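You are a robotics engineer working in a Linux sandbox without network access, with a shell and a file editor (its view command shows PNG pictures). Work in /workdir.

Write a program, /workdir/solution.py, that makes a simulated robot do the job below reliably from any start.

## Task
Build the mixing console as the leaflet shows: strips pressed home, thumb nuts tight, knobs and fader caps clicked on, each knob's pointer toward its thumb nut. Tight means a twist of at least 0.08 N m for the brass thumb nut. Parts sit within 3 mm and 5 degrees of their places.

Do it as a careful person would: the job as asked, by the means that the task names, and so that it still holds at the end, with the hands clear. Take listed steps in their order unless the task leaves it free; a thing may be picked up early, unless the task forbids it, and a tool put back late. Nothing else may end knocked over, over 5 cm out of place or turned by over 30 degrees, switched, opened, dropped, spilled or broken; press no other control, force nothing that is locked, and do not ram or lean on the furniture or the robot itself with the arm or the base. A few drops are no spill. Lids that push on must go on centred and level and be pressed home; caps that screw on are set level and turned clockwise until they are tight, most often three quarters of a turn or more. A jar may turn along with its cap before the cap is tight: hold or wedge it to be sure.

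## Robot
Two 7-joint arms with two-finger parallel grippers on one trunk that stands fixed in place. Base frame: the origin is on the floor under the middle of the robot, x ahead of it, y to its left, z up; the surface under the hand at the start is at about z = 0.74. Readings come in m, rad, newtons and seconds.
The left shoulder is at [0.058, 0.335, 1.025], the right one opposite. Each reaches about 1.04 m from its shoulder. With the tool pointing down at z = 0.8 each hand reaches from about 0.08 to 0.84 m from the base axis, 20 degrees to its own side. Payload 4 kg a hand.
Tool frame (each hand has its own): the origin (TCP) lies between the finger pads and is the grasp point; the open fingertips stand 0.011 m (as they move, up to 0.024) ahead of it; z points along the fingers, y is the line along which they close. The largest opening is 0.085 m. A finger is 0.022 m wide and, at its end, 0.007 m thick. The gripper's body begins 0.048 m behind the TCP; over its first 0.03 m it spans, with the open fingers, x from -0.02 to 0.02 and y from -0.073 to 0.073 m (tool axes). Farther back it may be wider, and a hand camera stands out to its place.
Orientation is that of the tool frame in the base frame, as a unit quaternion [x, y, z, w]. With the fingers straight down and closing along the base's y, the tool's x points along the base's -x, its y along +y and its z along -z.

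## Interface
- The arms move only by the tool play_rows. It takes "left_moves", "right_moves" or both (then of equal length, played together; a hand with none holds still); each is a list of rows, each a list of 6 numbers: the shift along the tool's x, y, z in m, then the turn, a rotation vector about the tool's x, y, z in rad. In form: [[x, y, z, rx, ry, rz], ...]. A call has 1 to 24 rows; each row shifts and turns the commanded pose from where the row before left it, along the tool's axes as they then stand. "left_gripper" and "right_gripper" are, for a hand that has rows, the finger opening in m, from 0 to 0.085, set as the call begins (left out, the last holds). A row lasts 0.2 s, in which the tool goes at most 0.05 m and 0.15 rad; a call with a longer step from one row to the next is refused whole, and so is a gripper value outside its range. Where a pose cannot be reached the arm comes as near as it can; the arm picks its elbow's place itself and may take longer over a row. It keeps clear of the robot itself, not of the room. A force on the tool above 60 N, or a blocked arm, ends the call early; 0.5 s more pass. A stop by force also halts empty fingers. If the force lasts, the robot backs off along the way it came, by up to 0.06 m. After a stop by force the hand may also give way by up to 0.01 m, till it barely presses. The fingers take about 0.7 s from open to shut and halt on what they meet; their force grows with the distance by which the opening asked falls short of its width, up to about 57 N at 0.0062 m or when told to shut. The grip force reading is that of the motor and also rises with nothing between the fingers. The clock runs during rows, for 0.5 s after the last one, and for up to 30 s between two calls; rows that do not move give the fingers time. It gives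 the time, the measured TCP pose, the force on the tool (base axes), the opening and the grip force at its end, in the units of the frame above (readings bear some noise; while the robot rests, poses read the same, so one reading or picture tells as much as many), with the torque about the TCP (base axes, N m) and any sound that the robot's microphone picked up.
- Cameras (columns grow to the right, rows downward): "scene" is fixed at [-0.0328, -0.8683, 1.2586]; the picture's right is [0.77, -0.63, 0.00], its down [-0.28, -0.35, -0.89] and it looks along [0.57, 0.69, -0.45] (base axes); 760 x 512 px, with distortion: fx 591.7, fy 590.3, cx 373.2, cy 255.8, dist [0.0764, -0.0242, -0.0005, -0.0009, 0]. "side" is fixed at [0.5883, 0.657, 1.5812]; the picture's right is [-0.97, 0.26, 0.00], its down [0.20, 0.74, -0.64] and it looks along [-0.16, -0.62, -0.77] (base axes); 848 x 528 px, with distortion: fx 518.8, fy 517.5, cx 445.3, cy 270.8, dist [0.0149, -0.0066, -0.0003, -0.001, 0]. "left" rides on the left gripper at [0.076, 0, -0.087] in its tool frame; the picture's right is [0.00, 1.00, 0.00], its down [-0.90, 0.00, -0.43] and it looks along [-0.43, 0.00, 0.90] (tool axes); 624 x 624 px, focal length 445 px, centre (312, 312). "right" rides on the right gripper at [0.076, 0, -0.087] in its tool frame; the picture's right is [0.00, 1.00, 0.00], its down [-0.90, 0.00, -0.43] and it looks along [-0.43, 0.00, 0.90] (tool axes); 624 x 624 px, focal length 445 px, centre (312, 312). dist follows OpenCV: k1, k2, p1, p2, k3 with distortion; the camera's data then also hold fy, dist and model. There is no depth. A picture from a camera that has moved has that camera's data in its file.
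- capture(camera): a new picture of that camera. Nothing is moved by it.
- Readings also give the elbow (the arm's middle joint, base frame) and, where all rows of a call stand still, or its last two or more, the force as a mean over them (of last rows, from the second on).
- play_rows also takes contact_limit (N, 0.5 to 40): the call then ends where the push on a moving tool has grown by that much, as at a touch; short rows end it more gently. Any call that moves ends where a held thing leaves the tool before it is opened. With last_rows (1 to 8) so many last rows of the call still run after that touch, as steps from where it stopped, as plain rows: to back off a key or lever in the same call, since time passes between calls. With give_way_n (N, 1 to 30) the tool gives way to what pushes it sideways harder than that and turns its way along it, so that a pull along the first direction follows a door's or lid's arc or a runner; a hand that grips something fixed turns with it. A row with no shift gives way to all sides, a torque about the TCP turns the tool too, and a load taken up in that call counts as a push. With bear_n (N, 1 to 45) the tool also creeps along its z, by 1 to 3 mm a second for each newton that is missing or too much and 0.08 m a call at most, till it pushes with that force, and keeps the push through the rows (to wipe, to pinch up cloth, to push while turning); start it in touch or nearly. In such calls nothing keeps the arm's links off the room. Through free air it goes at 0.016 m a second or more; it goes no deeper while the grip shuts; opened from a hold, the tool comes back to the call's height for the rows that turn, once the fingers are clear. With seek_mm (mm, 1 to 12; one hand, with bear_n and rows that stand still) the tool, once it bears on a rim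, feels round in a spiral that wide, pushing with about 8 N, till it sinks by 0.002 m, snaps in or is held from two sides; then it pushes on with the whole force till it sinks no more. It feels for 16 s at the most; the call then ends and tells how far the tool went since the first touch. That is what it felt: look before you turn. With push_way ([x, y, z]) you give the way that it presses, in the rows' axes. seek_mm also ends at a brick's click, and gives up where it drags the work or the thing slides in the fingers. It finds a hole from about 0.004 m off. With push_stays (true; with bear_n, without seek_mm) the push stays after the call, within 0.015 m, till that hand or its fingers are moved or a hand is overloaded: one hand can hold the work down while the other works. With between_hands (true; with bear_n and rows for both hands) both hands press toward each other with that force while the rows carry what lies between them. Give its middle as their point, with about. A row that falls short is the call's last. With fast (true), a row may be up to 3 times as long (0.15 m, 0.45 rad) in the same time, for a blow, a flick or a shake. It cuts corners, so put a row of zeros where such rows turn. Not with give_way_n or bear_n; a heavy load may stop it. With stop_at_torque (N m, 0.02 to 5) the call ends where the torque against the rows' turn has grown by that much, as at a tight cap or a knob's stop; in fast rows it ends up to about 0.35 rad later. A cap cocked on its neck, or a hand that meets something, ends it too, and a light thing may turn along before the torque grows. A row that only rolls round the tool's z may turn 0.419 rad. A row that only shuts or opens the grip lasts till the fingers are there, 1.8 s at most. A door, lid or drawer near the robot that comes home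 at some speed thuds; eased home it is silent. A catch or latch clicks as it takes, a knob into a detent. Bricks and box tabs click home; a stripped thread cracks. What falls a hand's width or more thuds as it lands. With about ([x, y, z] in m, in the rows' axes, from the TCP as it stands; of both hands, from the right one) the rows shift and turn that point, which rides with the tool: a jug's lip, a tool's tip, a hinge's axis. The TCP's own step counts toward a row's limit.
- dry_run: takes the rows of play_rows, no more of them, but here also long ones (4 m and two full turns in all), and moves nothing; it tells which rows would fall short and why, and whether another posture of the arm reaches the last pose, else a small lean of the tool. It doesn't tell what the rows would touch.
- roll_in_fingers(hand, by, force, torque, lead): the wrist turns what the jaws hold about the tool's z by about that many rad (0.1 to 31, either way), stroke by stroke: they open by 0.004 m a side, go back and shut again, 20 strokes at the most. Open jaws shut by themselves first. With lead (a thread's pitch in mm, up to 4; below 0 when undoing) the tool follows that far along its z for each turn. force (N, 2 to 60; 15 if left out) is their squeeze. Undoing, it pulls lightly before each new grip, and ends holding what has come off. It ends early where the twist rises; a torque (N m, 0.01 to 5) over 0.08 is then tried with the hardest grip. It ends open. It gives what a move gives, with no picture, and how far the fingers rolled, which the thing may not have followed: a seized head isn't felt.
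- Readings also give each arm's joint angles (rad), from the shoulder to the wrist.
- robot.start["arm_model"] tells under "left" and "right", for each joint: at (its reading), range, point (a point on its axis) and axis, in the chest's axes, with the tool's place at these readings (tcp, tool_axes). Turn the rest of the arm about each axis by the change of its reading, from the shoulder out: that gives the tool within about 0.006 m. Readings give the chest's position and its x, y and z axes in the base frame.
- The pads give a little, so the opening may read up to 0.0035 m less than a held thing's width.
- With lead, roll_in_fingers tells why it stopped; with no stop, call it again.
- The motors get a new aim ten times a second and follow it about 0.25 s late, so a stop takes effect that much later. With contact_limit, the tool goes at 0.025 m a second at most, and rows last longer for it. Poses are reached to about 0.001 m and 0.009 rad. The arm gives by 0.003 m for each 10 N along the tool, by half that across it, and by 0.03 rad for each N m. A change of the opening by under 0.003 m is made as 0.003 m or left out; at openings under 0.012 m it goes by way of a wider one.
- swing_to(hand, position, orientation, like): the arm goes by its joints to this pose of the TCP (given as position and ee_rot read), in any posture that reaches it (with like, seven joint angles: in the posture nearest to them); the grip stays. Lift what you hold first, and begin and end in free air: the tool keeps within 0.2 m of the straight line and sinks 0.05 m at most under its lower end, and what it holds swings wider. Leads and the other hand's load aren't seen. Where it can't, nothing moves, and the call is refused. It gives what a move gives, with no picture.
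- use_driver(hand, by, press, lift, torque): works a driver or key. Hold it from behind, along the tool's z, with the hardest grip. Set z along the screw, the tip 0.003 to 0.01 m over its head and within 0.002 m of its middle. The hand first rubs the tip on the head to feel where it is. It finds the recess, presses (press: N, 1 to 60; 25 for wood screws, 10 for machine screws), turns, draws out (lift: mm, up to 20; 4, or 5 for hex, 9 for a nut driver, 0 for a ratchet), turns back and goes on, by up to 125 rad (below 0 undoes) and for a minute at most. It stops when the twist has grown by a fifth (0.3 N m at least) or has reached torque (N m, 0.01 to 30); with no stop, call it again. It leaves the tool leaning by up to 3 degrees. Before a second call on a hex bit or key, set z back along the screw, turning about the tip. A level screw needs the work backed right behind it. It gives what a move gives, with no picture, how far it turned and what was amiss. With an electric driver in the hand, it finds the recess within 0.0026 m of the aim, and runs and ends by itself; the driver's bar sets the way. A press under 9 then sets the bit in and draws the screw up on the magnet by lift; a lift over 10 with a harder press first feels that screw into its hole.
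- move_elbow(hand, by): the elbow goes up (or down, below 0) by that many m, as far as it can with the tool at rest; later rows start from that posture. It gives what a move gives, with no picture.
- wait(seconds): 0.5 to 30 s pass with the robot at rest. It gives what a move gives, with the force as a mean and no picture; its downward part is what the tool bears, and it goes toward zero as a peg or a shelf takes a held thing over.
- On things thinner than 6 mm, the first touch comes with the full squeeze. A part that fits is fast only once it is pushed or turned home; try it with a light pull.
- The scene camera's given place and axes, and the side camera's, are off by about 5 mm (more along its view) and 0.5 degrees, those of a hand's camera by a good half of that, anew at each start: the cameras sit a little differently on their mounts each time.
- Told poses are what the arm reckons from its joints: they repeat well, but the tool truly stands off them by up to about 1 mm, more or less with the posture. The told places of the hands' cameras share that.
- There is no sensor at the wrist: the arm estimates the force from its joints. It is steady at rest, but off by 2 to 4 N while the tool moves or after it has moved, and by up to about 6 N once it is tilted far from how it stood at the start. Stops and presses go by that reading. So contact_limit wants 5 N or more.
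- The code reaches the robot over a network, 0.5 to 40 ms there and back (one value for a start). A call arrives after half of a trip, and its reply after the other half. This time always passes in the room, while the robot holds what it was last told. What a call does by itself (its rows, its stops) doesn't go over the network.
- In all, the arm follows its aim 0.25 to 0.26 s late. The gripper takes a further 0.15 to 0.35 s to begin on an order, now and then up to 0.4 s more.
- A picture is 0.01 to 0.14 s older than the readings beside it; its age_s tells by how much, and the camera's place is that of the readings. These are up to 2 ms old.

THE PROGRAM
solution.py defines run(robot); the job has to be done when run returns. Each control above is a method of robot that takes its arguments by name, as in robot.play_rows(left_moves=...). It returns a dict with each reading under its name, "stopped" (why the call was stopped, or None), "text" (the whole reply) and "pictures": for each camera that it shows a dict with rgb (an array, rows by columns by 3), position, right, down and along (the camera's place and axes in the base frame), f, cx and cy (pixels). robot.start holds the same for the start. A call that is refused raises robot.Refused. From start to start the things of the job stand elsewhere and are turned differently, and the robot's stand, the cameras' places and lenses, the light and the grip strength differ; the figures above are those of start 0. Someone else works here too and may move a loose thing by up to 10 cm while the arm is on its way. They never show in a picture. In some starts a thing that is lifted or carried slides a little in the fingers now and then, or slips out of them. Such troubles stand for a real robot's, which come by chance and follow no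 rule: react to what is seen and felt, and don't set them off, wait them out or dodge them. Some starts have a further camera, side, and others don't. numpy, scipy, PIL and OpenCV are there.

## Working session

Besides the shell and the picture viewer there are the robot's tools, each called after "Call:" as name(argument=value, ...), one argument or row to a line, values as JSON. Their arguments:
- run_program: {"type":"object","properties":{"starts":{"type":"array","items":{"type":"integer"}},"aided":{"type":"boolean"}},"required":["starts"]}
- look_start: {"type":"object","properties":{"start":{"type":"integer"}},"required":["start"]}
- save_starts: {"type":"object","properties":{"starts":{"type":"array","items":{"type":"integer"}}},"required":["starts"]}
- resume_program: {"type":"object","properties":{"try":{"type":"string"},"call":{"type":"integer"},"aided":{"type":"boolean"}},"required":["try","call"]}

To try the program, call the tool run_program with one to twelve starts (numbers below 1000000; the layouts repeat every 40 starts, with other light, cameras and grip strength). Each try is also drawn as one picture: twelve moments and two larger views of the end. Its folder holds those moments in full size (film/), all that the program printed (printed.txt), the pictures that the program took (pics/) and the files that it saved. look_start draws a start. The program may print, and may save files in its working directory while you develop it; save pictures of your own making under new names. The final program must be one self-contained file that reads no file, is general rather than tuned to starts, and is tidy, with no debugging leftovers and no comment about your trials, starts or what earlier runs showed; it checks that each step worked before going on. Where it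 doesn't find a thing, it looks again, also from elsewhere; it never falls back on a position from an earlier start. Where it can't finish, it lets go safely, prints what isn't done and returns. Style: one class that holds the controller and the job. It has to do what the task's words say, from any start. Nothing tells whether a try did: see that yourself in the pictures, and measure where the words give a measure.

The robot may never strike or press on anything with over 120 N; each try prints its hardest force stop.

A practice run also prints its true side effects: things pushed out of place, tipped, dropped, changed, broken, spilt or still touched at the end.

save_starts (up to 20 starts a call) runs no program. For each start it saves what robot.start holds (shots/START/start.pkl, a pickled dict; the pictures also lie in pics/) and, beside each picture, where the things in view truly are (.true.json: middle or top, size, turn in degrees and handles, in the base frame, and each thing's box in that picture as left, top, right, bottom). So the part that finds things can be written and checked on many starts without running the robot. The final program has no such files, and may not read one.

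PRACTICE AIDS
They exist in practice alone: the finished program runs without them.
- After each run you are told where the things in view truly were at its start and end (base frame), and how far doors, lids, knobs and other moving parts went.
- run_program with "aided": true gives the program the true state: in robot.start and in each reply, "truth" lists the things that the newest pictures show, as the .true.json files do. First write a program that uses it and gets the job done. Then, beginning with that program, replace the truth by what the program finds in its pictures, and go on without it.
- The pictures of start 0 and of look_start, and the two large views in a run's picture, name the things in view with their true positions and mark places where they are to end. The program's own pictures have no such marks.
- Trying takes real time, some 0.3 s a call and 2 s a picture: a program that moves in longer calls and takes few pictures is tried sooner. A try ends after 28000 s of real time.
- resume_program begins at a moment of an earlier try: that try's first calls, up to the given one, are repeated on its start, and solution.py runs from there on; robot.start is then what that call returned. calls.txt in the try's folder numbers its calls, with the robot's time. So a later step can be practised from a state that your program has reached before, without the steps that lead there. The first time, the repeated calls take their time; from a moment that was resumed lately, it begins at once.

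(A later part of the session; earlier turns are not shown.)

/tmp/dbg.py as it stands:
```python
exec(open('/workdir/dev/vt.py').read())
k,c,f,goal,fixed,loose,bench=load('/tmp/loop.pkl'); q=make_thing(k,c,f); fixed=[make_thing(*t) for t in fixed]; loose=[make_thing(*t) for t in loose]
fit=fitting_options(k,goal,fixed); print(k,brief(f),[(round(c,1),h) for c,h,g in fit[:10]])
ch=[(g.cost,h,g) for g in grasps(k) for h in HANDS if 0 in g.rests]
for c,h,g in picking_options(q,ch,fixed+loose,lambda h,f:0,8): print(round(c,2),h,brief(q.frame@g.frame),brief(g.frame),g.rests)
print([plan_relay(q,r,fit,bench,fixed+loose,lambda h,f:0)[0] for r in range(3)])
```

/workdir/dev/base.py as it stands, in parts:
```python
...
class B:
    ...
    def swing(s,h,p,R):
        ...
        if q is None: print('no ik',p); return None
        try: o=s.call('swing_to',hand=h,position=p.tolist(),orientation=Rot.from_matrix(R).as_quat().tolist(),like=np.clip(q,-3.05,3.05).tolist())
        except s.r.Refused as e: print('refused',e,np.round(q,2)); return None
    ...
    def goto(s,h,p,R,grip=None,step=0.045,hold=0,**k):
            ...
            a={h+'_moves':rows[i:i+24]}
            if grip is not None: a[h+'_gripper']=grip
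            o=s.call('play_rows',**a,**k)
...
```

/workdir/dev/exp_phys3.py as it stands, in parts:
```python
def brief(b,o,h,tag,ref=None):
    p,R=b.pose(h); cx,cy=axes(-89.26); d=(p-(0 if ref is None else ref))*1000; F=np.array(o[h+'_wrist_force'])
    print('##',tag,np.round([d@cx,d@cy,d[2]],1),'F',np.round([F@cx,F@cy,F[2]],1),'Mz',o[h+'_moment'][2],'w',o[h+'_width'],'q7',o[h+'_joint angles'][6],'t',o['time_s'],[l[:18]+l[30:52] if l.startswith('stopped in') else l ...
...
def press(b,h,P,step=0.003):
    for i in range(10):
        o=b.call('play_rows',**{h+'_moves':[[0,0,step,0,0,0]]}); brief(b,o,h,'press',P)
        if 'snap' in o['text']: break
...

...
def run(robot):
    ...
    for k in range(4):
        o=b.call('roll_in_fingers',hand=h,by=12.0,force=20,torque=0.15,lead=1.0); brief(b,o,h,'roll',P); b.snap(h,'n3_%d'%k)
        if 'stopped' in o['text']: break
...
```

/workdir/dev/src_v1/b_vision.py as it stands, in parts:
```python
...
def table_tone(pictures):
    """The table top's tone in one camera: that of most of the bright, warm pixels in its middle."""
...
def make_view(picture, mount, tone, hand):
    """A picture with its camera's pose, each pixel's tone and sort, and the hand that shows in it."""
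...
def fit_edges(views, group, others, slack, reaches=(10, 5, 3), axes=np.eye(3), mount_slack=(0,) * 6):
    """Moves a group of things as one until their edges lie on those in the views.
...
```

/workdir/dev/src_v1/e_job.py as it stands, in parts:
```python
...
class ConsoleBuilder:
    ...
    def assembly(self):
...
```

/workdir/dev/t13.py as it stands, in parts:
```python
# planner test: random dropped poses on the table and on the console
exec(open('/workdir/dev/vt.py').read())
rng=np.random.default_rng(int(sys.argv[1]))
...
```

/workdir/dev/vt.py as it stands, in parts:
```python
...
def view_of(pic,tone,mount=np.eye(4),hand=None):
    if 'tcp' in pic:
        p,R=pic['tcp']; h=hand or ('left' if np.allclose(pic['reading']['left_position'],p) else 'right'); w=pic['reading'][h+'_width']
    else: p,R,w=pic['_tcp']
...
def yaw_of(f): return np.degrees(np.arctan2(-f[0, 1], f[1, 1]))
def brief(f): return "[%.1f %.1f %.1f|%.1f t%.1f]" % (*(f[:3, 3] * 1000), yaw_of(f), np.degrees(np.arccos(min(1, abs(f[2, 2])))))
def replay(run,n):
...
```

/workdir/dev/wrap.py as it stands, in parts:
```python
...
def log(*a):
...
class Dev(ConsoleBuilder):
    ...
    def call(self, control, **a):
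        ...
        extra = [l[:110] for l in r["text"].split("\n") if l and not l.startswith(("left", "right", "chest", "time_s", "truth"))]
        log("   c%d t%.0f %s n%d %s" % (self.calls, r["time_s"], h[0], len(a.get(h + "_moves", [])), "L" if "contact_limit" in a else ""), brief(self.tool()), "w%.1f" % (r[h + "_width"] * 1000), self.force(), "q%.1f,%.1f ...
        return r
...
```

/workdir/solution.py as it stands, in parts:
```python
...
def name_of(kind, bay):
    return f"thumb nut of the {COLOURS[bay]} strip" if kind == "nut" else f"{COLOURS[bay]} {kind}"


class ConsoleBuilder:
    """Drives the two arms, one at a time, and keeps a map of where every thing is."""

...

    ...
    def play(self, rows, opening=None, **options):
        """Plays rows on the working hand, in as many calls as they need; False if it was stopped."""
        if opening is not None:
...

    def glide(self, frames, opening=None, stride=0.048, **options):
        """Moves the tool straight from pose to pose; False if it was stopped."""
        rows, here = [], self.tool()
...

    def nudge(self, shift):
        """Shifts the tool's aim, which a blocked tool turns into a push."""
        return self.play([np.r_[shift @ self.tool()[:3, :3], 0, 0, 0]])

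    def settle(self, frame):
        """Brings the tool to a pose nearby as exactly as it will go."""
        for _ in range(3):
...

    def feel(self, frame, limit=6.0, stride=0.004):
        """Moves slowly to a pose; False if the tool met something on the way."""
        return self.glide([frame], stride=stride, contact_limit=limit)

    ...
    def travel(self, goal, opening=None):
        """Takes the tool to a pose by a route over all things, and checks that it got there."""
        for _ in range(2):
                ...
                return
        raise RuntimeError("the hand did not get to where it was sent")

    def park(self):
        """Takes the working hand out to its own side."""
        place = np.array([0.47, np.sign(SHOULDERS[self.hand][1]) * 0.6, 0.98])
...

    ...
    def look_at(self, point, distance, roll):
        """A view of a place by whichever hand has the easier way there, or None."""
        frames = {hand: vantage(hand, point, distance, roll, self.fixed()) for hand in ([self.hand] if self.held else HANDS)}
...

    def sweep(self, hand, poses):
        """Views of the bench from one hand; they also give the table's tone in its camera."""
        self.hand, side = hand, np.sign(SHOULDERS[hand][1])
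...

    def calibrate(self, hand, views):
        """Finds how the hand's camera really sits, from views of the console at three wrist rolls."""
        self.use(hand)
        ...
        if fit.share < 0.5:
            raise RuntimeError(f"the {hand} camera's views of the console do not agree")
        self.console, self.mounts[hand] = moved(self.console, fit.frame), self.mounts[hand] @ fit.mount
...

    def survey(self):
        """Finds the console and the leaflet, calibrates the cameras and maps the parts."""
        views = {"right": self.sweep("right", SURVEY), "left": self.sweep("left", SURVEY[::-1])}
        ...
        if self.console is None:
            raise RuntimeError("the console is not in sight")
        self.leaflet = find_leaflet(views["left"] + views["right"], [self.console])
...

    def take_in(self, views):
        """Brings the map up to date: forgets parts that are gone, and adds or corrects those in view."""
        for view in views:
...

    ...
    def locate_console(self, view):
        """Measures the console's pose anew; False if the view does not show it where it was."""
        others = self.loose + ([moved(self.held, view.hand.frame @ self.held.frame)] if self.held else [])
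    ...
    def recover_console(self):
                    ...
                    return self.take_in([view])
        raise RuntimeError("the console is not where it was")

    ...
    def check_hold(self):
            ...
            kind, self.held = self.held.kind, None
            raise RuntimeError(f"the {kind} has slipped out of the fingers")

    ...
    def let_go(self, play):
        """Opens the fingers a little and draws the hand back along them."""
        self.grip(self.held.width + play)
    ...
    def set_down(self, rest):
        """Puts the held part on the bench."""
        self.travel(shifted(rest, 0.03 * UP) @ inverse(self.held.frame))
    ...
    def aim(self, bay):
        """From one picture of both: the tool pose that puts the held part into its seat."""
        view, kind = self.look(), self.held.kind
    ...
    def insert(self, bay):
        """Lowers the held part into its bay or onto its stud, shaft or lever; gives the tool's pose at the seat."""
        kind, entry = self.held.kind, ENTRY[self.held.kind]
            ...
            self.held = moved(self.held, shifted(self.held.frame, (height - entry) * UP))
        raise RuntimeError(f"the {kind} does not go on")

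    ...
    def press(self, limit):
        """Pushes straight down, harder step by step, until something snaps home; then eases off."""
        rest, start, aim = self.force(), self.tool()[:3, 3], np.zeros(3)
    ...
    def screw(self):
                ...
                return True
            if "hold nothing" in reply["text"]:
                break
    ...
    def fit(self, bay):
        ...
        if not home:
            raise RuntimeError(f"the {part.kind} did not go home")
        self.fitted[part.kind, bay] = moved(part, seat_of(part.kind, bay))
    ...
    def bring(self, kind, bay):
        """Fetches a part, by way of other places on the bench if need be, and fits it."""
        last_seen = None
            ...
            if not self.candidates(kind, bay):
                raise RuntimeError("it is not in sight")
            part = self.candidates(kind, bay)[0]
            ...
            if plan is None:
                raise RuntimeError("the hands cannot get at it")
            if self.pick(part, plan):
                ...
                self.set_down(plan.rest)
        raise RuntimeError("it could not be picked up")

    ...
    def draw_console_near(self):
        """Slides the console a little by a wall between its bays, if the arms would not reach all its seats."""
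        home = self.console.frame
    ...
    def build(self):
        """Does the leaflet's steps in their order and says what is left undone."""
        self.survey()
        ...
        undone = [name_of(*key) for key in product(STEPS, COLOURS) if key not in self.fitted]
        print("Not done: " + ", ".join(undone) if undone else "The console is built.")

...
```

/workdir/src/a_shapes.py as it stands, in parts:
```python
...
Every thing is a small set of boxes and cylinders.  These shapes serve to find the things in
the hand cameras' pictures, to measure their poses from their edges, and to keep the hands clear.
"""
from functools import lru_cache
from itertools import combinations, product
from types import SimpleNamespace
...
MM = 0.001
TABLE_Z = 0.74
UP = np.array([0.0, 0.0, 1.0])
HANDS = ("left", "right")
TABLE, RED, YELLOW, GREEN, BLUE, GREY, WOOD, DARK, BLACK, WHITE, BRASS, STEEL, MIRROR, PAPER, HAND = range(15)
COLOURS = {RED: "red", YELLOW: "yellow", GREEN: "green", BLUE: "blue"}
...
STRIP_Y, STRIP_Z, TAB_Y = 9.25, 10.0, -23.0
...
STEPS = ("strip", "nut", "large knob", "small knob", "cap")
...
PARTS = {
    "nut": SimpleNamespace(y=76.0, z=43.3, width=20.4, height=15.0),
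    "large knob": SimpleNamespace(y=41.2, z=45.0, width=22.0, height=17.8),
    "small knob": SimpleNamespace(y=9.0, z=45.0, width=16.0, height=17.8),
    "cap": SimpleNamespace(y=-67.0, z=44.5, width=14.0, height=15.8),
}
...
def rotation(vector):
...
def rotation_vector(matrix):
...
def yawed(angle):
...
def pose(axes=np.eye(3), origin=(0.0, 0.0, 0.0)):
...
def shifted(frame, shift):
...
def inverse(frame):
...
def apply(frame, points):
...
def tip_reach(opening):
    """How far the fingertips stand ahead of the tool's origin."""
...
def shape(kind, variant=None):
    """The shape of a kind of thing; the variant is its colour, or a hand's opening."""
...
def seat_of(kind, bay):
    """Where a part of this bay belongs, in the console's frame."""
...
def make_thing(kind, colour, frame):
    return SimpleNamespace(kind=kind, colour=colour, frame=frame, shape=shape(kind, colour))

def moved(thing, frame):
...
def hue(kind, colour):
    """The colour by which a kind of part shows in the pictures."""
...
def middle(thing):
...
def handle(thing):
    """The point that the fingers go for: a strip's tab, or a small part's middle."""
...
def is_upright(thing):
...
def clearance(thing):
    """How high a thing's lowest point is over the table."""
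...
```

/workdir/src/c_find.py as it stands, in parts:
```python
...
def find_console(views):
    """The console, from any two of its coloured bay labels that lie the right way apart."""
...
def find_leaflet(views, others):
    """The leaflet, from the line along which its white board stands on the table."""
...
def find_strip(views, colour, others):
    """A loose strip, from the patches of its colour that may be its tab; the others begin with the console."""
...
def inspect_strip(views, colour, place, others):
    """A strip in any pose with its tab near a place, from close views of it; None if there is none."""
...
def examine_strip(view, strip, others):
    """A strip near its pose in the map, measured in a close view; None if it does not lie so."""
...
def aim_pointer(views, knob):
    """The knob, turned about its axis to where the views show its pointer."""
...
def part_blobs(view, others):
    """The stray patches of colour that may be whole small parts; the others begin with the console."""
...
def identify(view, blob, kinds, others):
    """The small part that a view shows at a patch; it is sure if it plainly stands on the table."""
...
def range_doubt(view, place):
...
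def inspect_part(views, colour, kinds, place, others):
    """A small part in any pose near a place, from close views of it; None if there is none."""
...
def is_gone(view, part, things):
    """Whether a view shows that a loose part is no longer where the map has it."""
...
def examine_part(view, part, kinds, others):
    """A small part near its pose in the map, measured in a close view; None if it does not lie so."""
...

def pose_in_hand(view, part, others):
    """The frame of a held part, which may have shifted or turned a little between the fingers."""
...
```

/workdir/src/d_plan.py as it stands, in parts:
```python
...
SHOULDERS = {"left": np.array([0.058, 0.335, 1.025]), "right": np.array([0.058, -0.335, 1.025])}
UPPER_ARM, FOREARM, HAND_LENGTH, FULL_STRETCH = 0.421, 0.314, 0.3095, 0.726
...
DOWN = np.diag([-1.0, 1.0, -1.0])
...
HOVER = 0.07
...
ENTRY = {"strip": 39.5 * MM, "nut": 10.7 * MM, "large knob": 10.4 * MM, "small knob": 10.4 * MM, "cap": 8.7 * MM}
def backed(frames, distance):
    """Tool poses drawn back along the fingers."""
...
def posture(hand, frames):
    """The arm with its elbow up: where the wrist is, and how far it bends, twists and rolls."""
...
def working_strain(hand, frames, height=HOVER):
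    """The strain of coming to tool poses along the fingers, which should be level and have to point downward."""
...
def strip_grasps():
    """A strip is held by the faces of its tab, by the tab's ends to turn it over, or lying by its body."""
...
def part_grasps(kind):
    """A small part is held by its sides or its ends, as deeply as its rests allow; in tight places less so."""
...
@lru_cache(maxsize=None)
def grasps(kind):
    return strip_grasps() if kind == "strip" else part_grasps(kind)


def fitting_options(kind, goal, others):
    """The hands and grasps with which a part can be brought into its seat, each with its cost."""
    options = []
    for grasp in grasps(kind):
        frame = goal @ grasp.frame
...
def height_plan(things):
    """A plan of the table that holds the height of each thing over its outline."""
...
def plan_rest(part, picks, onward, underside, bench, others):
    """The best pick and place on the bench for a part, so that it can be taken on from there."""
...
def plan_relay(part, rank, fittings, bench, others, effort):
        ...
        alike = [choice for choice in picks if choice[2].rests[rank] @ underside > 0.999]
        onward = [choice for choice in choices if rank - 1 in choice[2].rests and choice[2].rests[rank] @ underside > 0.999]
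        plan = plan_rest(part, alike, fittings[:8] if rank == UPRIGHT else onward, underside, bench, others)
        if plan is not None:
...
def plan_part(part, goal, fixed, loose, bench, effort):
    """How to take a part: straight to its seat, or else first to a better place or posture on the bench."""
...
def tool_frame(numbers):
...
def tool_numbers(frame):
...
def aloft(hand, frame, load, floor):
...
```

```bash
cd /workdir; python3 - <<'EOF'
p='src/d_plan.py'; s=open(p).read()
s=s.replace('''def grasps(kind):
    return strip_grasps() if kind == "strip" else part_grasps(kind)
''','''def grasps(kind):
    """All ways to hold a kind of part, each with only those rests in which the hand clears the table."""
    found, body = strip_grasps() if kind == "strip" else part_grasps(kind), shape(kind, RED).surface
    for grasp in found:
        hand = apply(grasp.frame, shape("hand", grasp.opening).surface)
        grasp.rests = {rank: down for rank, down in grasp.rests.items() if max(hand @ down) < max(body @ down) - MM}
    return found
'''.replace("max(hand @ down) < max(body @ down)","(hand @ down).max() < (body @ down).max()"))
s=s.replace('''        onward = [choice for choice in choices if rank - 1 in choice[2].rests and choice[2].rests[rank] @ underside > 0.999]
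''','''        onward = [(0, hand, grasp) for _, hand, grasp in choices if grasp.rests[rank] @ underside > 0.999
                  and grasp.frame[:3, 2] @ grasp.rests.get(rank - 1, np.zeros(3)) > 0.45]
''')
open(p,'w').write(s)
EOF
(python3 dev/t13.py 1 runs/014_start0 runs/014_start7 > /tmp/a.txt 2>&1 & python3 dev/t13.py 2 runs/014_start23 runs/016_start1 > /tmp/b.txt 2>&1; wait); cat /tmp/a.txt /tmp/b.txt | tr ' ' '\n' | grep -i "FAIL\|>.*>.*>.*>\|s$"; python3 /tmp/dbg.py
```

```text
C+0:FAIL:nut:[-50.3
T+0:FAIL:cap:[-135.5
38.2s
C+1:FAIL:small
76.4s
C+0:FAIL:small
C+0:FAIL:small
C+0:FAIL:cap:[-63.3
C+0:FAIL:cap:[-64.2
45.3s
45.0s
strip [432.2 -150.1 756.4|180.0 t84.0] [(np.float64(0.8), 'right'), (np.float64(0.8), 'left'), (np.float64(0.9), 'right'), (np.float64(0.9), 'left')]
0.41 left [370.5 -127.1 780.6|-0.0 t12.0] [-17.6 -23.0 63.9|180.0 t72.0] {0: array([-0., -0., -1.]), 1: array([ 0.995,  0.   , -0.105])}
[inf, np.float64(0.3003075256898539), inf]
```

```bash
cd /workdir; cat > dev/t14.py <<'EOF'
# console fit shares, true and displaced; pointer checks in hand and after fitting
exec(open('/workdir/dev/vt.py').read())
rng=np.random.default_rng(0)
for run in sys.argv[1:]:
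    L=open(f'/workdir/runs/{run}/log.txt').read(); import re
    good=[];bad=[];hand=[];post=[]
    pics=re.findall(r'PIC v(\d+) (\w+)',L); prev=None
    for n,by in pics:
        first=by!=prev; prev=by
        if by not in('aim','fit') or not first: continue
        v,S=replay(run,int(n))
        if by=='aim':
            held=moved(S.held,v.hand.frame@S.held.frame); others=S.loose+[held]
            f=fit_edges([v],S.assembly,others,[0.003,0.003,0.001,0,0,0.01],(12,6,3)); good.append((round(f.share,2),f.count))
            for k in range(2):
                a=rng.uniform(0,6.3); d=rng.uniform(.02,.08)*np.array([np.cos(a),np.sin(a),0])
                f=fit_edges([v],[moved(t,shifted(t.frame,d)) for t in S.assembly],others,[0.003,0.003,0.001,0,0,0.01],(12,6,3)); bad.append(round(f.share,2))
            if 'knob' in held.kind:
                h=moved(held,pose_in_hand(v,held,S.fixed+S.loose)); k=aim_pointer([v],h); hand.append(int(round(yaw_of(inverse(h.frame)@k.frame))))
        else:
            key=list(S.fitted)[-1]; part=S.assembly[-1]; others=S.assembly[:-1]+S.loose
            k=aim_pointer([v],part) if 'knob' in part.kind else part
            f=fit_edges([v],[k],others,[0.001,0.001,0.001,0,0,0.08*(part.kind!='nut')],(6,3),part.frame[:3,:3])
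            e=inverse(part.frame)@f.frame
            post.append('%s %s s%.2f n%d'%(part.kind[:3],brief(e).replace(' t0.0',''),f.share,f.count)+(' p%d'%round(yaw_of(inverse(part.frame)@k.frame)) if 'knob' in part.kind else ''))
    print(run,'good',sorted(good)[:6],'bad',sorted(bad)[-6:],'hand',hand); print('   '+'\n   '.join(post))
EOF
(python3 dev/t14.py 014_start0 014_start7 > /tmp/a.txt 2>&1 & python3 dev/t14.py 014_start23 014_start8 > /tmp/b.txt 2>&1; wait); cat /tmp/a.txt /tmp/b.txt
```

```text
014_start0 good [(0.5, 698), (0.55, 304), (0.61, 292), (0.63, 544), (0.64, 430), (0.65, 614)] bad [0.24, 0.24, 0.32, 0.37, 0.5, 0.52] hand [3, 0, -3, -3]
   str [-0.3 -0.2 0.8|-0.0] s0.99 n259
   str [-0.4 0.1 -0.6|0.3] s0.99 n280
   str [-0.2 -0.0 0.1|0.1] s0.80 n224
   str [0.1 1.3 1.4|0.0] s0.89 n264
   nut [0.3 0.2 0.6|-0.0] s0.92 n117
   nut [0.4 1.3 -0.7|0.0] s0.72 n92
   nut [0.7 -0.4 -0.2|0.0] s0.94 n119
   nut [-0.4 0.3 0.1|-0.0] s0.94 n120
   lar [0.3 -0.6 -0.1|-0.1] s0.93 n123 p-3
   lar [-0.2 -0.2 -0.1|0.7] s0.85 n109 p3
   cap [0.0 -0.3 0.2|0.3] s0.98 n163
   cap [0.3 0.2 0.0|-0.3] s0.99 n164
014_start7 good [(0.62, 528), (0.63, 558), (0.63, 1064), (0.64, 964), (0.66, 464), (0.67, 888)] bad [0.18, 0.25, 0.26, 0.28, 0.35, 0.54] hand [0, -3, -3, 3, 0, -3, -6, 3]
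   str [-0.8 0.1 -0.3|0.2] s0.99 n212
   str [-0.2 0.3 0.2|0.2] s0.97 n269
   str [-0.0 1.0 1.2|0.2] s0.87 n246
   str [-0.0 1.0 0.8|0.2] s0.97 n272
   nut [1.0 0.4 0.9|-0.0] s0.88 n112
   nut [0.5 0.0 0.2|-0.0] s0.89 n113
   nut [-0.2 -0.1 -0.6|-0.0] s0.81 n103
   lar [-0.2 -0.2 -0.3|-0.0] s0.95 n127 p0
   lar [-0.1 -0.6 -0.5|0.9] s0.97 n133 p3
   lar [0.1 -0.2 -0.1|1.2] s0.91 n114 p3
   lar [-0.0 0.1 -0.4|1.5] s0.91 n119 p3
   sma [0.4 0.0 0.1|-1.2] s0.94 n112 p-6
   sma [0.7 -0.3 0.2|-4.1] s0.94 n112 p-12
   sma [-0.0 -0.2 0.1|1.5] s0.85 n101 p0
   sma [0.1 0.1 -0.1|0.2] s0.97 n113 p-3
   cap [-0.2 -0.2 0.3|0.5] s0.98 n162
   cap [0.3 -0.0 -0.0|-0.1] s0.93 n154
   cap [-0.5 0.1 -0.4|-0.1] s0.97 n161
014_start23 good [(0.53, 297), (0.58, 360), (0.58, 669), (0.6, 293), (0.63, 412), (0.63, 516)] bad [0.27, 0.28, 0.4, 0.41, 0.45, 0.59] hand [0, -3, 0]
   str [-0.2 0.4 0.8|-0.2] s0.92 n269
   str [0.4 0.8 -0.2|0.0] s0.98 n290
   str [-1.1 0.8 -1.6|-0.1] s0.98 n213
   str [-0.0 1.0 1.1|-0.1] s0.92 n270
   nut [-0.6 0.8 -0.4|-0.0] s0.98 n126
   nut [-0.5 0.1 -0.8|-0.0] s0.88 n112
   nut [-0.1 0.5 -0.4|-0.0] s0.64 n81
   lar [0.3 -1.1 -1.1|0.0] s0.88 n109 p0
   sma [0.0 -0.3 0.2|-0.2] s0.97 n116 p0
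   cap [-0.4 -0.2 -0.8|-0.3] s0.99 n165
   cap [0.0 0.8 0.6|-0.1] s0.99 n164
014_start8 good [(0.23, 120), (0.26, 90), (0.32, 162), (0.34, 98), (0.34, 184), (0.39, 129)] bad [0.16, 0.16, 0.18, 0.2, 0.21, 0.25] hand [0, 0, 0]
   str [-0.1 0.6 0.6|-0.3] s0.93 n266
```

```bash
cd /workdir; cat > src/e_job.py <<'EOF'


# The job

# Left-hand poses (x, y, z, forward lean, spin) from which its camera covers its half of the bench.
SURVEY = ((0.60, 0.14, 1.12, 0.12, 0.0), (0.63, 0.35, 1.12, 0.12, 0.45), (0.44, 0.34, 1.15, -0.15, 0.6))
SEARCH_SPOTS = [(x, y) for y, xs in zip((0.5, 0.17, -0.17, -0.5), [(0.35, 0.6, 0.85), (0.85, 0.6, 0.35)] * 2) for x in xs]
SEATS = list(product(STEPS, COLOURS))
GRIPPED_PUSH, FULL_PUSH = 27.0, 52.0  # N; under more than the first, a small part slides between the fingers.
PUSH_GIVE = 0.65 * MM  # The most that the arm gives for each newton.
NUT_TORQUE = 0.16


def name_of(kind, bay):
    return f"thumb nut of the {COLOURS[bay]} strip" if kind == "nut" else f"{COLOURS[bay]} {kind}"


def family(kind, colour):
    """What a part has in common with those that it may be mistaken for."""
    return hue(kind, colour), kind == "strip"


def without(things, thing):
    return [other for other in things if other is not thing]


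def is_near(frame, other, distance, angle):
    change = inverse(frame) @ other
    return np.linalg.norm(change[:3, 3]) < distance and np.linalg.norm(rotation_vector(change[:3, :3])) < angle


class ConsoleBuilder:
    """Drives the two arms, one at a time, and keeps a map of where every thing is."""

    def __init__(self, robot):
        self.robot, self.state = robot, robot.start
        self.hand, self.sounds = None, ""
        self.mounts, self.tones = {hand: np.eye(4) for hand in HANDS}, {}
        self.console = self.leaflet = self.bench = self.held = None
        self.loose, self.fitted = [], {}
        self.lead = None  # Where a part was last lost from the map.
        self.blanks = []  # Places where a close look showed nothing.
        self.misgrips = []  # Tool poses at which a grip failed.

    # Moving

    def call(self, control, **arguments):
        self.state = getattr(self.robot, control)(**arguments)
        self.sounds += "".join(line for line in self.state["text"].splitlines() if line.startswith("heard"))
        return self.state

    def tool(self):
        return pose(Rotation.from_quat(self.state[self.hand + "_ee_rot"]).as_matrix(), self.state[self.hand + "_position"])

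    def roll(self, hand):
        return self.state[hand + "_joint angles"][6] * (1 if hand == "left" else -1)

    def opening(self):
        return round(max(self.state[self.hand + "_width"], 0), 3)

    def force(self):
        return np.array(self.state[self.hand + "_wrist_force"])

    def play(self, rows, opening=None, **options):
        """Plays rows on the working hand, in as many calls as they need; False if it was stopped."""
        if opening is not None:
            options[self.hand + "_gripper"] = float(opening)
        for first in range(0, len(rows), 24):
            options[self.hand + "_moves"] = np.array(rows[first:first + 24], float).tolist()
            stopped = self.call("play_rows", **options)["stopped"]
            self.check_hold()
            if stopped:
                return False
        return True

    def check_hold(self):
        """Raises if the held part has left the fingers or turned over between them."""
        gone = "left the tool" in self.state["text"] or self.opening() < 3 * MM
        if self.held and (gone or abs(self.opening() - self.held.width) > 3 * MM):
            kind, self.held.width = self.held.kind, self.opening()
            if gone:
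                self.held = None
                self.lose_track(self.tool()[:3, 3])
            raise RuntimeError(f"the {kind} has slipped")

    def glide(self, frames, opening=None, stride=0.048, **options):
        """Moves the tool straight from pose to pose; False if it was stopped."""
        rows, here = [], self.tool()
        for frame in frames:
            shift, turn = frame[:3, 3] - here[:3, 3], rotation_vector(here[:3, :3].T @ frame[:3, :3])
            count = int(max(np.linalg.norm(shift) / stride, np.linalg.norm(turn) / 0.148)) + 1
            rows += [np.r_[shift @ here[:3, :3] @ rotation(turn * i / count), turn] / count for i in range(count)]
            here = frame
        return self.play(rows, opening, **options)

    def nudge(self, shift):
        """Shifts the tool's aim, which a blocked tool turns into a push."""
        return self.play([np.r_[shift @ self.tool()[:3, :3], 0, 0, 0]])

    def settle(self, frame):
        """Brings the tool to a pose nearby as exactly as it will go."""
        for _ in range(3):
            self.glide([frame])
            error = inverse(self.tool()) @ frame
            if np.linalg.norm(error[:2, 3]) < 0.3 * MM and np.linalg.norm(rotation_vector(error[:3, :3])) < 0.005:
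                break

    def feel(self, frame, limit=6.0, stride=0.004):
        """Moves slowly to a pose; False if the tool met something on the way."""
        return self.glide([frame], stride=stride, contact_limit=limit)

    def grip(self, opening):
        self.play([np.zeros(6)], opening)

    def load(self, opening=0):
        """Points on the hand and on what it holds, in the tool's frame."""
        points = shape("hand", max(self.opening(), opening)).surface
        return np.vstack([points, apply(self.held.frame, self.held.shape.surface)]) if self.held else points

    def floor(self):
        """A plan of the heights over the table that the hand and its load have to keep."""
        heights = height_plan(self.assembly() + self.loose if self.console else [])
        return np.maximum(cv2.dilate(heights, np.ones((9, 9), np.uint8)) + 0.009, 0.026 if self.held else 0.095)

    def travel(self, goal, opening=None):
        """Takes the tool to a pose by a route over all things, and checks that it got there."""
        for attempt in range(2):
            if attempt:
                self.straighten()
            route = plan_route(self.hand, self.tool(), goal, self.roll(self.hand), self.load(opening or 0), self.floor(),
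                               [self.leaflet] if self.leaflet else [], self.held is not None)
            if route and not self.glide(route, opening, 0.034 if self.held else 0.048):
                raise RuntimeError("the hand met something on its way")
            if is_near(self.tool(), goal, 5 * MM, 0.04):
                return
        raise RuntimeError("the hand did not get to where it was sent")

    def straighten(self):
        """Brings the arm back into the posture that it started in."""
        start, hand = self.robot.start, self.hand
        self.glide([shifted(self.tool(), 0.1 * UP)])
        self.call("swing_to", hand=hand, position=list(start[hand + "_position"]),
                  orientation=list(start[hand + "_ee_rot"]), like=list(start[hand + "_joint angles"]))

    def park(self):
        """Takes the working hand out to its own side."""
        place = np.array([0.47, np.sign(SHOULDERS[self.hand][1]) * 0.6, 0.98])
        self.travel(vantage(self.hand, place, 0, np.clip(self.roll(self.hand), -1.5, 1.5), []))

    def use(self, hand):
        if self.hand not in (None, hand):
            self.park()
        self.hand = hand

    def effort(self, hand, frames):
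        """A cost for getting a hand to poses, and for gripping where that has failed before."""
        repeats = sum(np.abs((frames - failed) * [1, 1, 1, 25]).max((-1, -2)) < 0.3 for failed in self.misgrips)
        return 0.8 * (hand != self.hand) + 0.1 * np.abs(posture(hand, frames).roll - self.roll(hand)) + 4 * repeats

    # Looking

    def assembly(self):
        return [self.console] + [moved(part, self.console.frame @ part.frame) for part in self.fitted.values()]

    def fixed(self):
        return self.assembly() + ([self.leaflet] if self.leaflet else [])

    def large_things(self):
        return self.fixed() + [part for part in self.loose if part.kind == "strip"]

    def picture(self):
        return self.robot.capture(camera=self.hand)["pictures"][self.hand], make_thing("hand", self.opening(), self.tool())

    def look(self):
        picture, hand = self.picture()
        return make_view(picture, self.mounts[self.hand], self.tones[self.hand], hand)

    def look_at(self, point, distance, roll):
        """A view of a place by whichever hand has the easier way there, or None."""
        frames = {hand: vantage(hand, point, distance, roll, self.large_things())
                  for hand in ([self.hand] if self.held else HANDS)}
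        hands = [hand for hand in frames if frames[hand] is not None]
        if not hands:
            return None
        self.use(min(hands, key=lambda hand: self.effort(hand, frames[hand]) + 8 * frames[hand][2, 2]))
        self.travel(frames[self.hand], None if self.held else 0.085)
        return self.look()

    def rolls(self):
        """Wrist rolls for views from three sides, the nearest first."""
        return np.array([2.1, 0, -2.1]) * np.copysign(1, self.roll(self.hand))

    def sweep(self, hand, poses, ahead):
        """Views of the bench from one hand; they also give the table's tone in its camera."""
        self.hand, side = hand, np.sign(SHOULDERS[hand][1])
        shots = [self.picture()]
        for x, y, z, lean, spin in poses:
            self.travel(tool_frame([x + ahead, side * y, z, 0, -lean, side * spin]), 0.085)
            shots.append(self.picture())
        self.tones[hand] = table_tone([picture for picture, _ in shots])
        return [make_view(picture, self.mounts[hand], self.tones[hand], fingers) for picture, fingers in shots]

    def calibrate(self, hand, views):
        """Finds how the hand's camera really sits, from views of the console at three wrist rolls."""
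        self.use(hand)
        views = list(views)
        for distance in (0.17, 0.22):
            for roll in self.rolls():
                frame = vantage(hand, middle(self.console) + 0.02 * UP, distance, roll, self.fixed())
                if frame is not None:
                    self.travel(frame)
                    views.append(self.look())
            fit = fit_edges(views, [self.console], [], [0.006, 0.006, 0, 0, 0, 0.02], (16, 9, 5, 3),
                            mount_slack=[0.005] * 3 + [0.01] * 3)
            if fit.share > 0.45:
                self.console, self.mounts[hand] = moved(self.console, fit.frame), self.mounts[hand] @ fit.mount
                return [moved(view, view.frame @ fit.mount) for view in views]
        raise RuntimeError(f"the {hand} camera's views of the console do not agree")

    def survey(self):
        """Finds the console and the leaflet, calibrates the cameras and maps the parts."""
        for ahead in (0, -0.06):
            views = {"right": self.sweep("right", SURVEY, ahead), "left": self.sweep("left", SURVEY[::-1], ahead)}
            self.console = find_console(views["left"] + views["right"])
            if self.console:
                break
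            self.park()
        else:
            raise RuntimeError("the console is not in sight")
        self.leaflet = find_leaflet(views["left"] + views["right"], [self.console])
        self.hand = "right"
        self.take_in(self.calibrate("left", views["left"]) + self.calibrate("right", views["right"]))
        self.search(SEATS, rolls=(0,))
        corners = np.vstack([apply(thing.frame, thing.shape.corners) for thing in [self.console, *self.loose]])
        self.bench = cv2.convexHull(corners[:, :2].astype(np.float32))[:, 0].astype(float)

    def wanted(self, colour):
        """The kinds of small part that show in a colour and are still to be fitted."""
        return [kind for kind in PARTS if any(hue(kind, bay) == colour and (kind, bay) not in self.fitted for bay in COLOURS)]

    def candidates(self, kind, bay):
        """The parts in the map that would do for a seat: those on the console first, then the nearest."""
        parts = [part for part in self.loose if part.sure and part.kind == kind and part.colour in (bay, None)]
        return sorted(parts, key=lambda part: np.linalg.norm(middle(part) - self.tool()[:3, 3]) - 100 * clearance(part))

    def surplus(self, kind, bay):
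        """How many more parts of a sort the map holds than are still needed."""
        bays = COLOURS if kind == "nut" else [bay]
        return len(self.candidates(kind, bay)) - sum((kind, other) not in self.fitted for other in bays)

    def lose_track(self, place):
        self.lead, self.blanks = place, []

    def take_in(self, views):
        """Brings the map up to date: forgets parts that are gone, and adds or corrects those in view."""
        for view in views:
            self.loose = [part for part in self.loose if not is_gone(view, part, self.fixed() + self.loose)]
        for colour in set(COLOURS) - {thing.colour for thing in self.large_things() if thing.kind == "strip"}:
            strip = find_strip(views, colour, self.large_things())
            self.loose += [strip] if strip else []
        for view in views:
            for blob in part_blobs(view, self.large_things()):
                old = [part for part in self.loose if family(part.kind, part.colour) == (blob.colour, False)
                       and np.linalg.norm((middle(part) - blob.place)[:2]) < 0.015]
                if (self.wanted(blob.colour) and all(np.linalg.norm(blank - blob.place) > 0.015 for blank in self.blanks)
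                        and all(part.doubt > 0.05 + range_doubt(view, blob.place) for part in old)):
                    new = identify(view, blob, self.wanted(blob.colour), self.large_things())
                    if all(new.doubt < part.doubt for part in old):
                        self.loose = reduce(without, old, self.loose) + [new]

    def inspect(self, part):
        """Looks closely at a doubtful part from three sides, and corrects the map."""
        place, colour, is_strip = handle(part), *family(part.kind, part.colour)
        rolls = [*self.rolls(), *self.rolls()[::-2] / 2]
        looks = (self.look_at(place, distance + 0.06 * is_strip, roll) for distance in (0.1, 0.18) for roll in rolls)
        views = list(islice(filter(None, looks), 3))
        self.loose = without(self.loose, part)
        others, seen = self.fixed() + [other for other in self.loose if other.sure], None
        if views and is_strip:
            seen = inspect_strip(views, colour, place, others)
        elif views and self.wanted(colour):
            seen = inspect_part(views, colour, self.wanted(colour), place, others)
        if seen is None:
            self.blanks.append(place)
            return
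        seen.sure, seen.doubt = True, 0
        self.loose = [other for other in self.loose if np.linalg.norm(handle(other) - handle(seen)) > 0.012] + [seen]

    def clear_doubts(self, seats):
        """Inspects what may be mistaken in the map while parts for these seats are lacking; False if some still are."""
        while True:
            lacking = {family(*seat) for seat in seats if self.surplus(*seat) < 0}
            suspects = [part for part in self.loose if family(part.kind, part.colour) in lacking
                        and (not part.sure or part.doubt > 0 and self.surplus(part.kind, part.colour) > 0)]
            if not suspects:
                return not lacking
            self.inspect(min(suspects, key=lambda part: (part.sure, np.linalg.norm(middle(part) - self.tool()[:3, 3]))))

    def search(self, seats, rolls=(0, 2.1, -2.1)):
        """Looks for lacking parts: round the place where one was lost, then over the whole bench from other sides."""
        looks = list(product(rolls, SEARCH_SPOTS))
        if self.lead is not None:
            near = sorted(SEARCH_SPOTS, key=lambda spot: np.linalg.norm(spot - self.lead[:2]))[:3]
            looks = [*product(self.rolls(), [self.lead[:2]]), *product(rolls, near), *looks]
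        for roll, spot in looks:
            if self.clear_doubts(seats):
                return
            view = self.look_at(np.r_[spot, TABLE_Z], 0.26, roll)
            if view is not None:
                self.take_in([view])
        self.clear_doubts(seats)

    def locate_console(self, view):
        """Measures the console's pose anew; False if the view does not show it where it was."""
        others = self.loose + ([moved(self.held, view.hand.frame @ self.held.frame)] if self.held else [])
        fit = fit_edges([view], self.assembly(), others, [0.003, 0.003, 0.001, 0, 0, 0.01], (12, 6, 3))
        if fit.count < 80 or fit.share < 0.42:
            return False
        self.console = moved(self.console, fit.frame)
        return True

    def recover_console(self):
        """Looks at the console from afar, in case it has moved."""
        for roll in self.rolls():
            view = self.look_at(middle(self.console), 0.28, roll)
            found, mapped = view and find_console([view]), self.console
            if found:
                found = moved(found, shifted(found.frame, UP * (TABLE_Z - found.frame[2, 3])))
                self.console = mapped if is_near(found.frame, mapped.frame, 5 * MM, 0.04) else found
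                if self.locate_console(view):
                    return self.take_in([] if self.held else [view])
                self.console = mapped
        raise RuntimeError("the console is not where it was")

    def examine(self, part):
        """Measures a loose part from where the hand is; None if it does not lie as the map has it."""
        view, others = self.look(), self.fixed() + without(self.loose, part)
        if part.kind == "strip":
            seen = examine_strip(view, part, others)
        else:
            seen = examine_part(view, part, self.wanted(hue(part.kind, part.colour)), others)
        if seen is None:
            part.sure, part.doubt = False, 0
            self.lose_track(handle(part))
        else:
            seen.doubt = 0
            self.loose = without(self.loose, part) + [seen]
        self.take_in([view])
        return seen

    # Handling

    def pick(self, part, plan):
        """Grips a part; False if it lies otherwise than planned, so that a new plan is needed."""
        self.use(plan.hand)
        grasp, expected = plan.grasp, part.frame @ plan.grasp.frame
        self.travel(backed(expected, HOVER), grasp.opening)
        part = self.examine(part)
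        if part is None or not is_near(expected, part.frame @ grasp.frame, 0.012, 0.25):
            return False
        frame = part.frame @ grasp.frame
        self.glide([backed(frame, HOVER), backed(frame, 0.045)])
        self.settle(backed(frame, 0.022))
        if self.feel(frame) or is_near(self.tool(), frame, 2.5 * MM, 0.05):
            self.grip(0)
            if abs(self.opening() - grasp.width) < 1.8 * MM:
                self.loose, self.sounds = without(self.loose, part), ""
                self.held = moved(part, shifted(inverse(grasp.frame), (inverse(self.tool()) @ frame)[:3, 3] * [1, 0, 1]))
                self.held.width, self.held.grasp = self.opening(), grasp
                return True
            self.grip(grasp.opening)
        self.misgrips.append(frame)
        self.glide([backed(frame, HOVER)])
        part = self.examine(part)
        if part is not None:
            part.sure = False
        return False

    def let_go(self, play):
        """Opens the fingers a little and draws the hand back along them."""
        width, self.held = self.held.width, None
        self.grip(width + play)
        self.glide([backed(self.tool(), 0.045)])

    def leave(self, frame):
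        """Lets go of the held part, which stays loose in this pose."""
        self.loose.append(moved(self.held, frame))
        self.let_go(self.held.grasp.opening - self.held.grasp.width)

    def set_down(self, rest):
        """Puts the held part on the bench."""
        self.travel(shifted(rest, 0.026 * UP) @ inverse(self.held.frame))
        if self.held.kind == "strip":
            self.measure_held(self.look())
        self.glide([shifted(rest, 0.01 * UP) @ inverse(self.held.frame)])
        self.feel(shifted(rest, -0.004 * UP) @ inverse(self.held.frame), 5.0, 0.002)
        self.leave(rest)

    def put_aside(self):
        """Gets rid of the held part: on a free place of the bench, or else gently where it is."""
        part, choice = moved(self.held, self.tool() @ self.held.frame), [(0, self.hand, self.held.grasp)]
        for underside in self.held.grasp.rests.values():
            plan = plan_rest(part, choice, choice, underside, self.bench, self.fixed() + self.loose)
            if plan is not None:
                return self.set_down(plan.rest)
        self.feel(shifted(self.tool(), -clearance(part) * UP))
        self.leave(self.tool() @ self.held.frame)

    def measure_held(self, view):
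        """Measures how the part sits in the fingers; gives the share of its edges that agree."""
        tool = view.hand.frame
        fit = fit_in_hand(view, moved(self.held, tool @ self.held.frame), self.fixed() + self.loose)
        self.held = moved(self.held, inverse(tool) @ fit.frame)
        return fit.share

    def seat_in(self, view, kind, bay, others):
        """The pose of a seat; that of a knob or cap is taken from its own strip, as a view shows it."""
        seat = self.console.frame @ seat_of(kind, bay)
        if kind in ("strip", "nut"):
            return seat
        assembly = self.assembly()
        strip = next(thing for thing in assembly if (thing.kind, thing.colour) == ("strip", bay))
        fit = fit_edges([view], [strip], without(assembly, strip) + others, [0.3 * MM, 0.3 * MM, 0, 0, 0, 0.002], (3,))
        return fit.frame @ inverse(strip.frame) @ seat

    def aim(self, bay):
        """From one picture of both: the tool pose that puts the held part into its seat."""
        view = self.look()
        if not self.locate_console(view):
            raise RuntimeError("the console has moved")
        if self.measure_held(view) < 0.4:
            raise RuntimeError(f"the {self.held.kind} sits askew in the fingers")
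        part = moved(self.held, view.hand.frame @ self.held.frame)
        seat = self.seat_in(view, part.kind, bay, [part])
        if part.kind == "nut":
            seat = pose(yawed(np.arctan2(part.frame[1, 0], part.frame[0, 0])), seat[:3, 3])
        return seat @ inverse(self.held.frame)

    def height_over(self, frame):
        return self.tool()[2, 3] - frame[2, 3]

    def insert(self, bay):
        """Lowers the held part into its bay or onto its stud, shaft or lever; gives the tool's pose at the seat."""
        kind, entry = self.held.kind, ENTRY[self.held.kind]
        goal = self.console.frame @ seat_of(kind, bay) @ inverse(self.held.frame)
        self.travel(aloft(self.hand, goal, self.load(), self.floor()))
        self.feel(shifted(goal, (entry + 0.006) * UP), stride=0.006)
        misses = 0
        for _ in range(20):
            goal = self.aim(bay)
            error = np.linalg.norm((goal - self.tool())[:2, 3]) + 0.06 * np.linalg.norm((goal - self.tool())[:2, 0])
            reach, angle = 0.5 * MM * np.sqrt(max(misses - 1, 0)), 2.4 * misses
            goal = shifted(goal, reach * np.array([np.cos(angle), np.sin(angle), 0]))
            self.settle(shifted(goal, (entry + 0.003) * UP))
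            if error > 0.003 + reach:
                continue
            self.feel(shifted(goal, -0.001 * UP), 8.0)
            if entry - 2.4 * MM < self.height_over(goal) < entry - 0.9 * MM:
                self.feel(shifted(self.tool(), -self.height_over(goal) * UP), 12.0)
            early = self.height_over(goal) - entry
            if early < -2.4 * MM:
                return goal
            self.glide([shifted(self.tool(), 0.004 * UP)])
            misses += 1
            if early > 2 * MM:
                self.held, misses = moved(self.held, shifted(self.held.frame, early * UP)), 0
        raise RuntimeError(f"the {kind} does not go on")

    def press(self, limit):
        """Pushes straight down, harder step by step, until something snaps home; then eases off."""
        rest, start, aim = self.force(), self.tool()[:3, 3], np.zeros(3)
        while "snap" not in self.sounds and self.force()[2] - rest[2] < limit and -aim[2] < 0.012 + 1.3 * limit * PUSH_GIVE:
            step = np.r_[(self.force() - rest)[:2] * 0.3 * MM, -3 * MM]
            aim += step
            if not self.nudge(step):
                return
        load = self.force()[2] - rest[2]
        if load > 3:
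            self.nudge((self.tool()[:3, 3] - start - aim) * (1 - 3 / load))

    def press_top(self, part):
        """Pushes a part into its seat with the closed fingertips."""
        top = apply(part.frame, np.array([0, TAB_Y * MM * (part.kind == "strip"), part.shape.corners[-1, 2]]))
        frame = pose(yawed(tool_numbers(self.tool())[5]) @ DOWN, top + tip_reach(0) * UP)
        self.grip(0)
        self.settle(shifted(frame, 0.01 * UP))
        self.feel(shifted(frame, -0.002 * UP))
        self.press(FULL_PUSH)
        self.glide([backed(self.tool(), 0.03)], 0.03)

    def screw(self, goal):
        """Turns the held nut down its stud; True if it is tight at its seat.  If it binds above that, it is undone."""
        self.held = None
        for _ in range(4):
            reply = self.call("roll_in_fingers", hand=self.hand, by=31.0, force=20.0, torque=NUT_TORQUE, lead=1.0)
            if "twist" in reply["text"] or "hold nothing" in reply["text"]:
                break
        tight = "twist" in reply["text"]
        if tight and self.height_over(goal) > 3.5 * MM:
            self.call("roll_in_fingers", hand=self.hand, by=-25.0, force=40.0, lead=-1.0)
            self.feel(goal)
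            tight = False
        self.grip(PARTS["nut"].width * MM + 0.008)
        self.glide([backed(self.tool(), 0.045)])
        return tight

    def drive_home(self, bay, goal):
        """Presses or screws home the held part, which sits on its seat, and checks it."""
        part = moved(self.held, self.console.frame @ seat_of(self.held.kind, bay))
        if part.kind == "nut":
            home = self.screw(goal)
        else:
            self.press(FULL_PUSH if part.kind == "strip" else GRIPPED_PUSH)
            self.let_go(0.008)
            if "snap" not in self.sounds:
                self.press_top(part)
            home = "snap" in self.sounds
        if not home:
            part.sure = False
            self.loose.append(part)
            raise RuntimeError(f"the {part.kind} did not go home")
        self.check_seat(part, bay)

    def check_seat(self, part, bay):
        """Looks whether a part sits in its seat, and turns a knob until its pointer is right."""
        for _ in range(4):
            view = self.look()
            self.locate_console(view)
            seat = self.seat_in(view, part.kind, bay, [part])
            fit = fit_seated(view, moved(part, seat), self.assembly() + self.loose)
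            error = inverse(seat) @ fit.frame
            if fit.share < 0.35 or np.linalg.norm(error[:3, 3]) > 3.5 * MM:
                self.lose_track(seat[:3, 3])
                raise RuntimeError(f"the {part.kind} is not in its seat")
            turn = np.arctan2(error[1, 0], error[0, 0])
            if "knob" not in part.kind or abs(turn) < 0.06:
                self.fitted[part.kind, bay] = moved(part, seat_of(part.kind, bay))
                return
            self.twist(seat @ part.grasp.frame, part.grasp.width, np.clip(-turn, -0.35, 0.35))
        raise RuntimeError("its pointer is not toward the thumb nut")

    def twist(self, frame, width, angle):
        """Grips a fitted knob at a tool pose and turns it."""
        self.settle(backed(frame, 0.022))
        self.feel(frame)
        self.grip(0)
        self.glide([pose(yawed(angle) @ self.tool()[:3, :3], self.tool()[:3, 3])])
        self.grip(width + 0.008)
        self.glide([backed(self.tool(), 0.045)])

    def bring(self, kind, bay):
        """Fetches a part, by way of other places on the bench if need be, and fits it."""
        for _ in range(10):
            self.search([(kind, bay)])
            seat, parts = self.console.frame @ seat_of(kind, bay), self.candidates(kind, bay)
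            plans = ((part, plan_part(part, seat, self.fixed(), self.loose, self.bench, self.effort)) for part in parts)
            part, plan = next(((part, plan) for part, plan in plans if plan), (None, None))
            if plan is None:
                for part in parts:
                    part.sure = False
                raise RuntimeError("the hands cannot get at it" if parts else "it is not in sight")
            if not self.pick(part, plan):
                continue
            if self.feel(shifted(self.tool(), 0.02 * UP), 15.0, 0.01):
                if plan.rest is None:
                    return self.drive_home(bay, self.insert(bay))
                self.set_down(plan.rest)
            elif np.linalg.norm((part.frame - seat)[:2, 3]) < 3 * MM and is_upright(part):
                self.sounds = "snap"
                return self.drive_home(bay, pose(self.tool()[:3, :3], seat[:3, 3] + plan.grasp.frame[2, 3] * UP))
            else:
                self.misgrips.append(self.tool())
                self.leave(part.frame)
        raise RuntimeError("it could not be picked up")

    def back_off(self):
        """After a failure: gets the hand free and empty, and makes sure of the console."""
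        self.glide([shifted(self.tool(), (0.005 if self.held else 0.05) * UP)])
        if self.lead is None or self.held or np.linalg.norm(self.lead - middle(self.console)) < 0.2:
            self.recover_console()
        if self.held:
            self.put_aside()

    def draw_console_near(self):
        """Slides the console a little by a wall between its bays, if the arms would not reach all its seats."""
        home = self.console.frame
        for _ in range(3):
            if worst_stretch(self.console.frame) < FULL_STRETCH - 4 * MM:
                return
            goal = plan_console(self.console, home, self.loose)
            walls = [pose(yawed(flip) @ DOWN, (x * MM, y * MM, 0.062))
                     for x, y, flip in product((-69, -27, 15), (-40, -5, 30), (np.pi / 2, -np.pi / 2))]
            _, hand, wall = min(((max(working_strain(hand, frame @ wall) for frame in (self.console.frame, goal))
                                  + 30 * np.linalg.norm(wall[:2, 3]), hand, wall) for hand in HANDS for wall in walls),
                                key=lambda option: option[0])
            self.use(hand)
            self.travel(backed(self.console.frame @ wall, HOVER), 0.022)
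            if self.locate_console(self.look()):
                self.settle(backed(self.console.frame @ wall, 0.02))
                if self.feel(self.console.frame @ wall):
                    self.grip(0)
                    self.glide([goal @ wall], stride=0.004)
                    self.console = moved(self.console, self.tool() @ inverse(wall))
                    self.grip(0.022)
                self.glide([backed(self.tool(), 0.05)])
            self.recover_console()

    def attempt(self, action, *arguments):
        """Runs an action; if it fails, says why and gives False."""
        try:
            action(*arguments)
            return True
        except (RuntimeError, self.robot.Refused) as trouble:
            print(f"{name_of(*arguments)}: {trouble}" if arguments else trouble)
            return False

    def build(self):
        """Does the leaflet's steps in their order and says what is left undone."""
        if self.attempt(self.survey):
            self.attempt(self.draw_console_near)
            for kind in STEPS:
                for bay, _ in product(COLOURS, range(5)):
                    if (kind, bay) not in self.fitted and not self.attempt(self.bring, kind, bay):
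                        if not self.attempt(self.back_off) and self.held:
                            self.attempt(self.put_aside)
                if any((kind, bay) not in self.fitted for bay in COLOURS):
                    break
        self.attempt(self.park)
        undone = [name_of(*seat) for seat in SEATS if seat not in self.fitted]
        print("Not done: " + ", ".join(undone) if undone else "The console is built.")


def run(robot):
    ConsoleBuilder(robot).build()
EOF
python3 - <<'EOF'
p='/workdir/src/a_shapes.py'; s=open(p).read()
s=s.replace("from functools import lru_cache\nfrom itertools import combinations, product","from functools import lru_cache, reduce\nfrom itertools import combinations, islice, product")
s=s.replace("    return SimpleNamespace(kind=kind, colour=colour, frame=frame, shape=shape(kind, colour))","    return SimpleNamespace(kind=kind, colour=colour, frame=frame, shape=shape(kind, colour), sure=True, doubt=0.0)")
open(p,'w').write(s)
p='/workdir/src/c_find.py'; s=open(p).read()
a=s.index("def pose_in_hand")
s=s[:a]+'''def repointed(view, part):
    """A knob turned to where a view shows its pointer, if that is far from where it was taken to be."""
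    if "knob" not in part.kind:
        return part
    aimed = aim_pointer([view], part)
    return aimed if aimed.frame[:3, 0] @ part.frame[:3, 0] < np.cos(0.25) else part


def fit_in_hand(view, part, others):
    """Measures a held part, which may have shifted or turned a little between the fingers."""
    axes = view.hand.frame[:3, :3]
    if part.kind == "strip":
        return fit_edges([view], [part], others, [0.002, 0.001, 0.001, 0.01, 0.03, 0.01], (12, 6, 3), axes)
    turn = {"nut": 0, "cap": 0.01}.get(part.kind, 0.08)
    return fit_edges([view], [part], others, [0.002, 0.0005, 0, 0, 0, turn], (10, 5, 3), axes)


def fit_seated(view, part, others):
    """Measures a part that should be in its seat."""
    return fit_edges([view], [repointed(view, part)], others, [MM, MM, MM, 0, 0, 0.15 * (part.kind != "nut")], (8, 5, 3, 3))
'''
open(p,'w').write(s)
EOF
python3 - <<'EOF'
import pickle
d=pickle.load(open('/workdir/runs/016_start1/v020.pkl','rb')); print(d['truth'][:3]); d=pickle.load(open('/workdir/runs/014_start7/v020.pkl','rb')); print(d['truth'] and d['truth'][:1])
EOF
```

```text
[{'name': 'console frame', 'centre': [0.607, -0.031, 0.772], 'size': [0.252, 0.209, 0.064], 'yaw': -1.0, 'tilt': 0, 'foot_top_z': [0.74, 0.804]}, {'name': 'red channel strip', 'centre': [0.518, -0.021, 0.783], 'size': [0.041, 0.18, 0.065], 'yaw': -1.0, 'tilt': 0, 'foot_top_z': [0.75, 0.815]}, {'name': 'yellow channel strip', 'centre': [0.56, -0.022, 0.783], 'size': [0.041, 0.18, 0.065], 'yaw': -1.0, 'tilt': 0, 'foot_top_z': [0.75, 0.815]}]
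[{'name': 'console frame', 'centre': [0.479, 0.058, 0.772], 'size': [0.252, 0.209, 0.064], 'yaw': -88.0, 'tilt': 0, 'foot_top_z': [0.74, 0.804]}]
```

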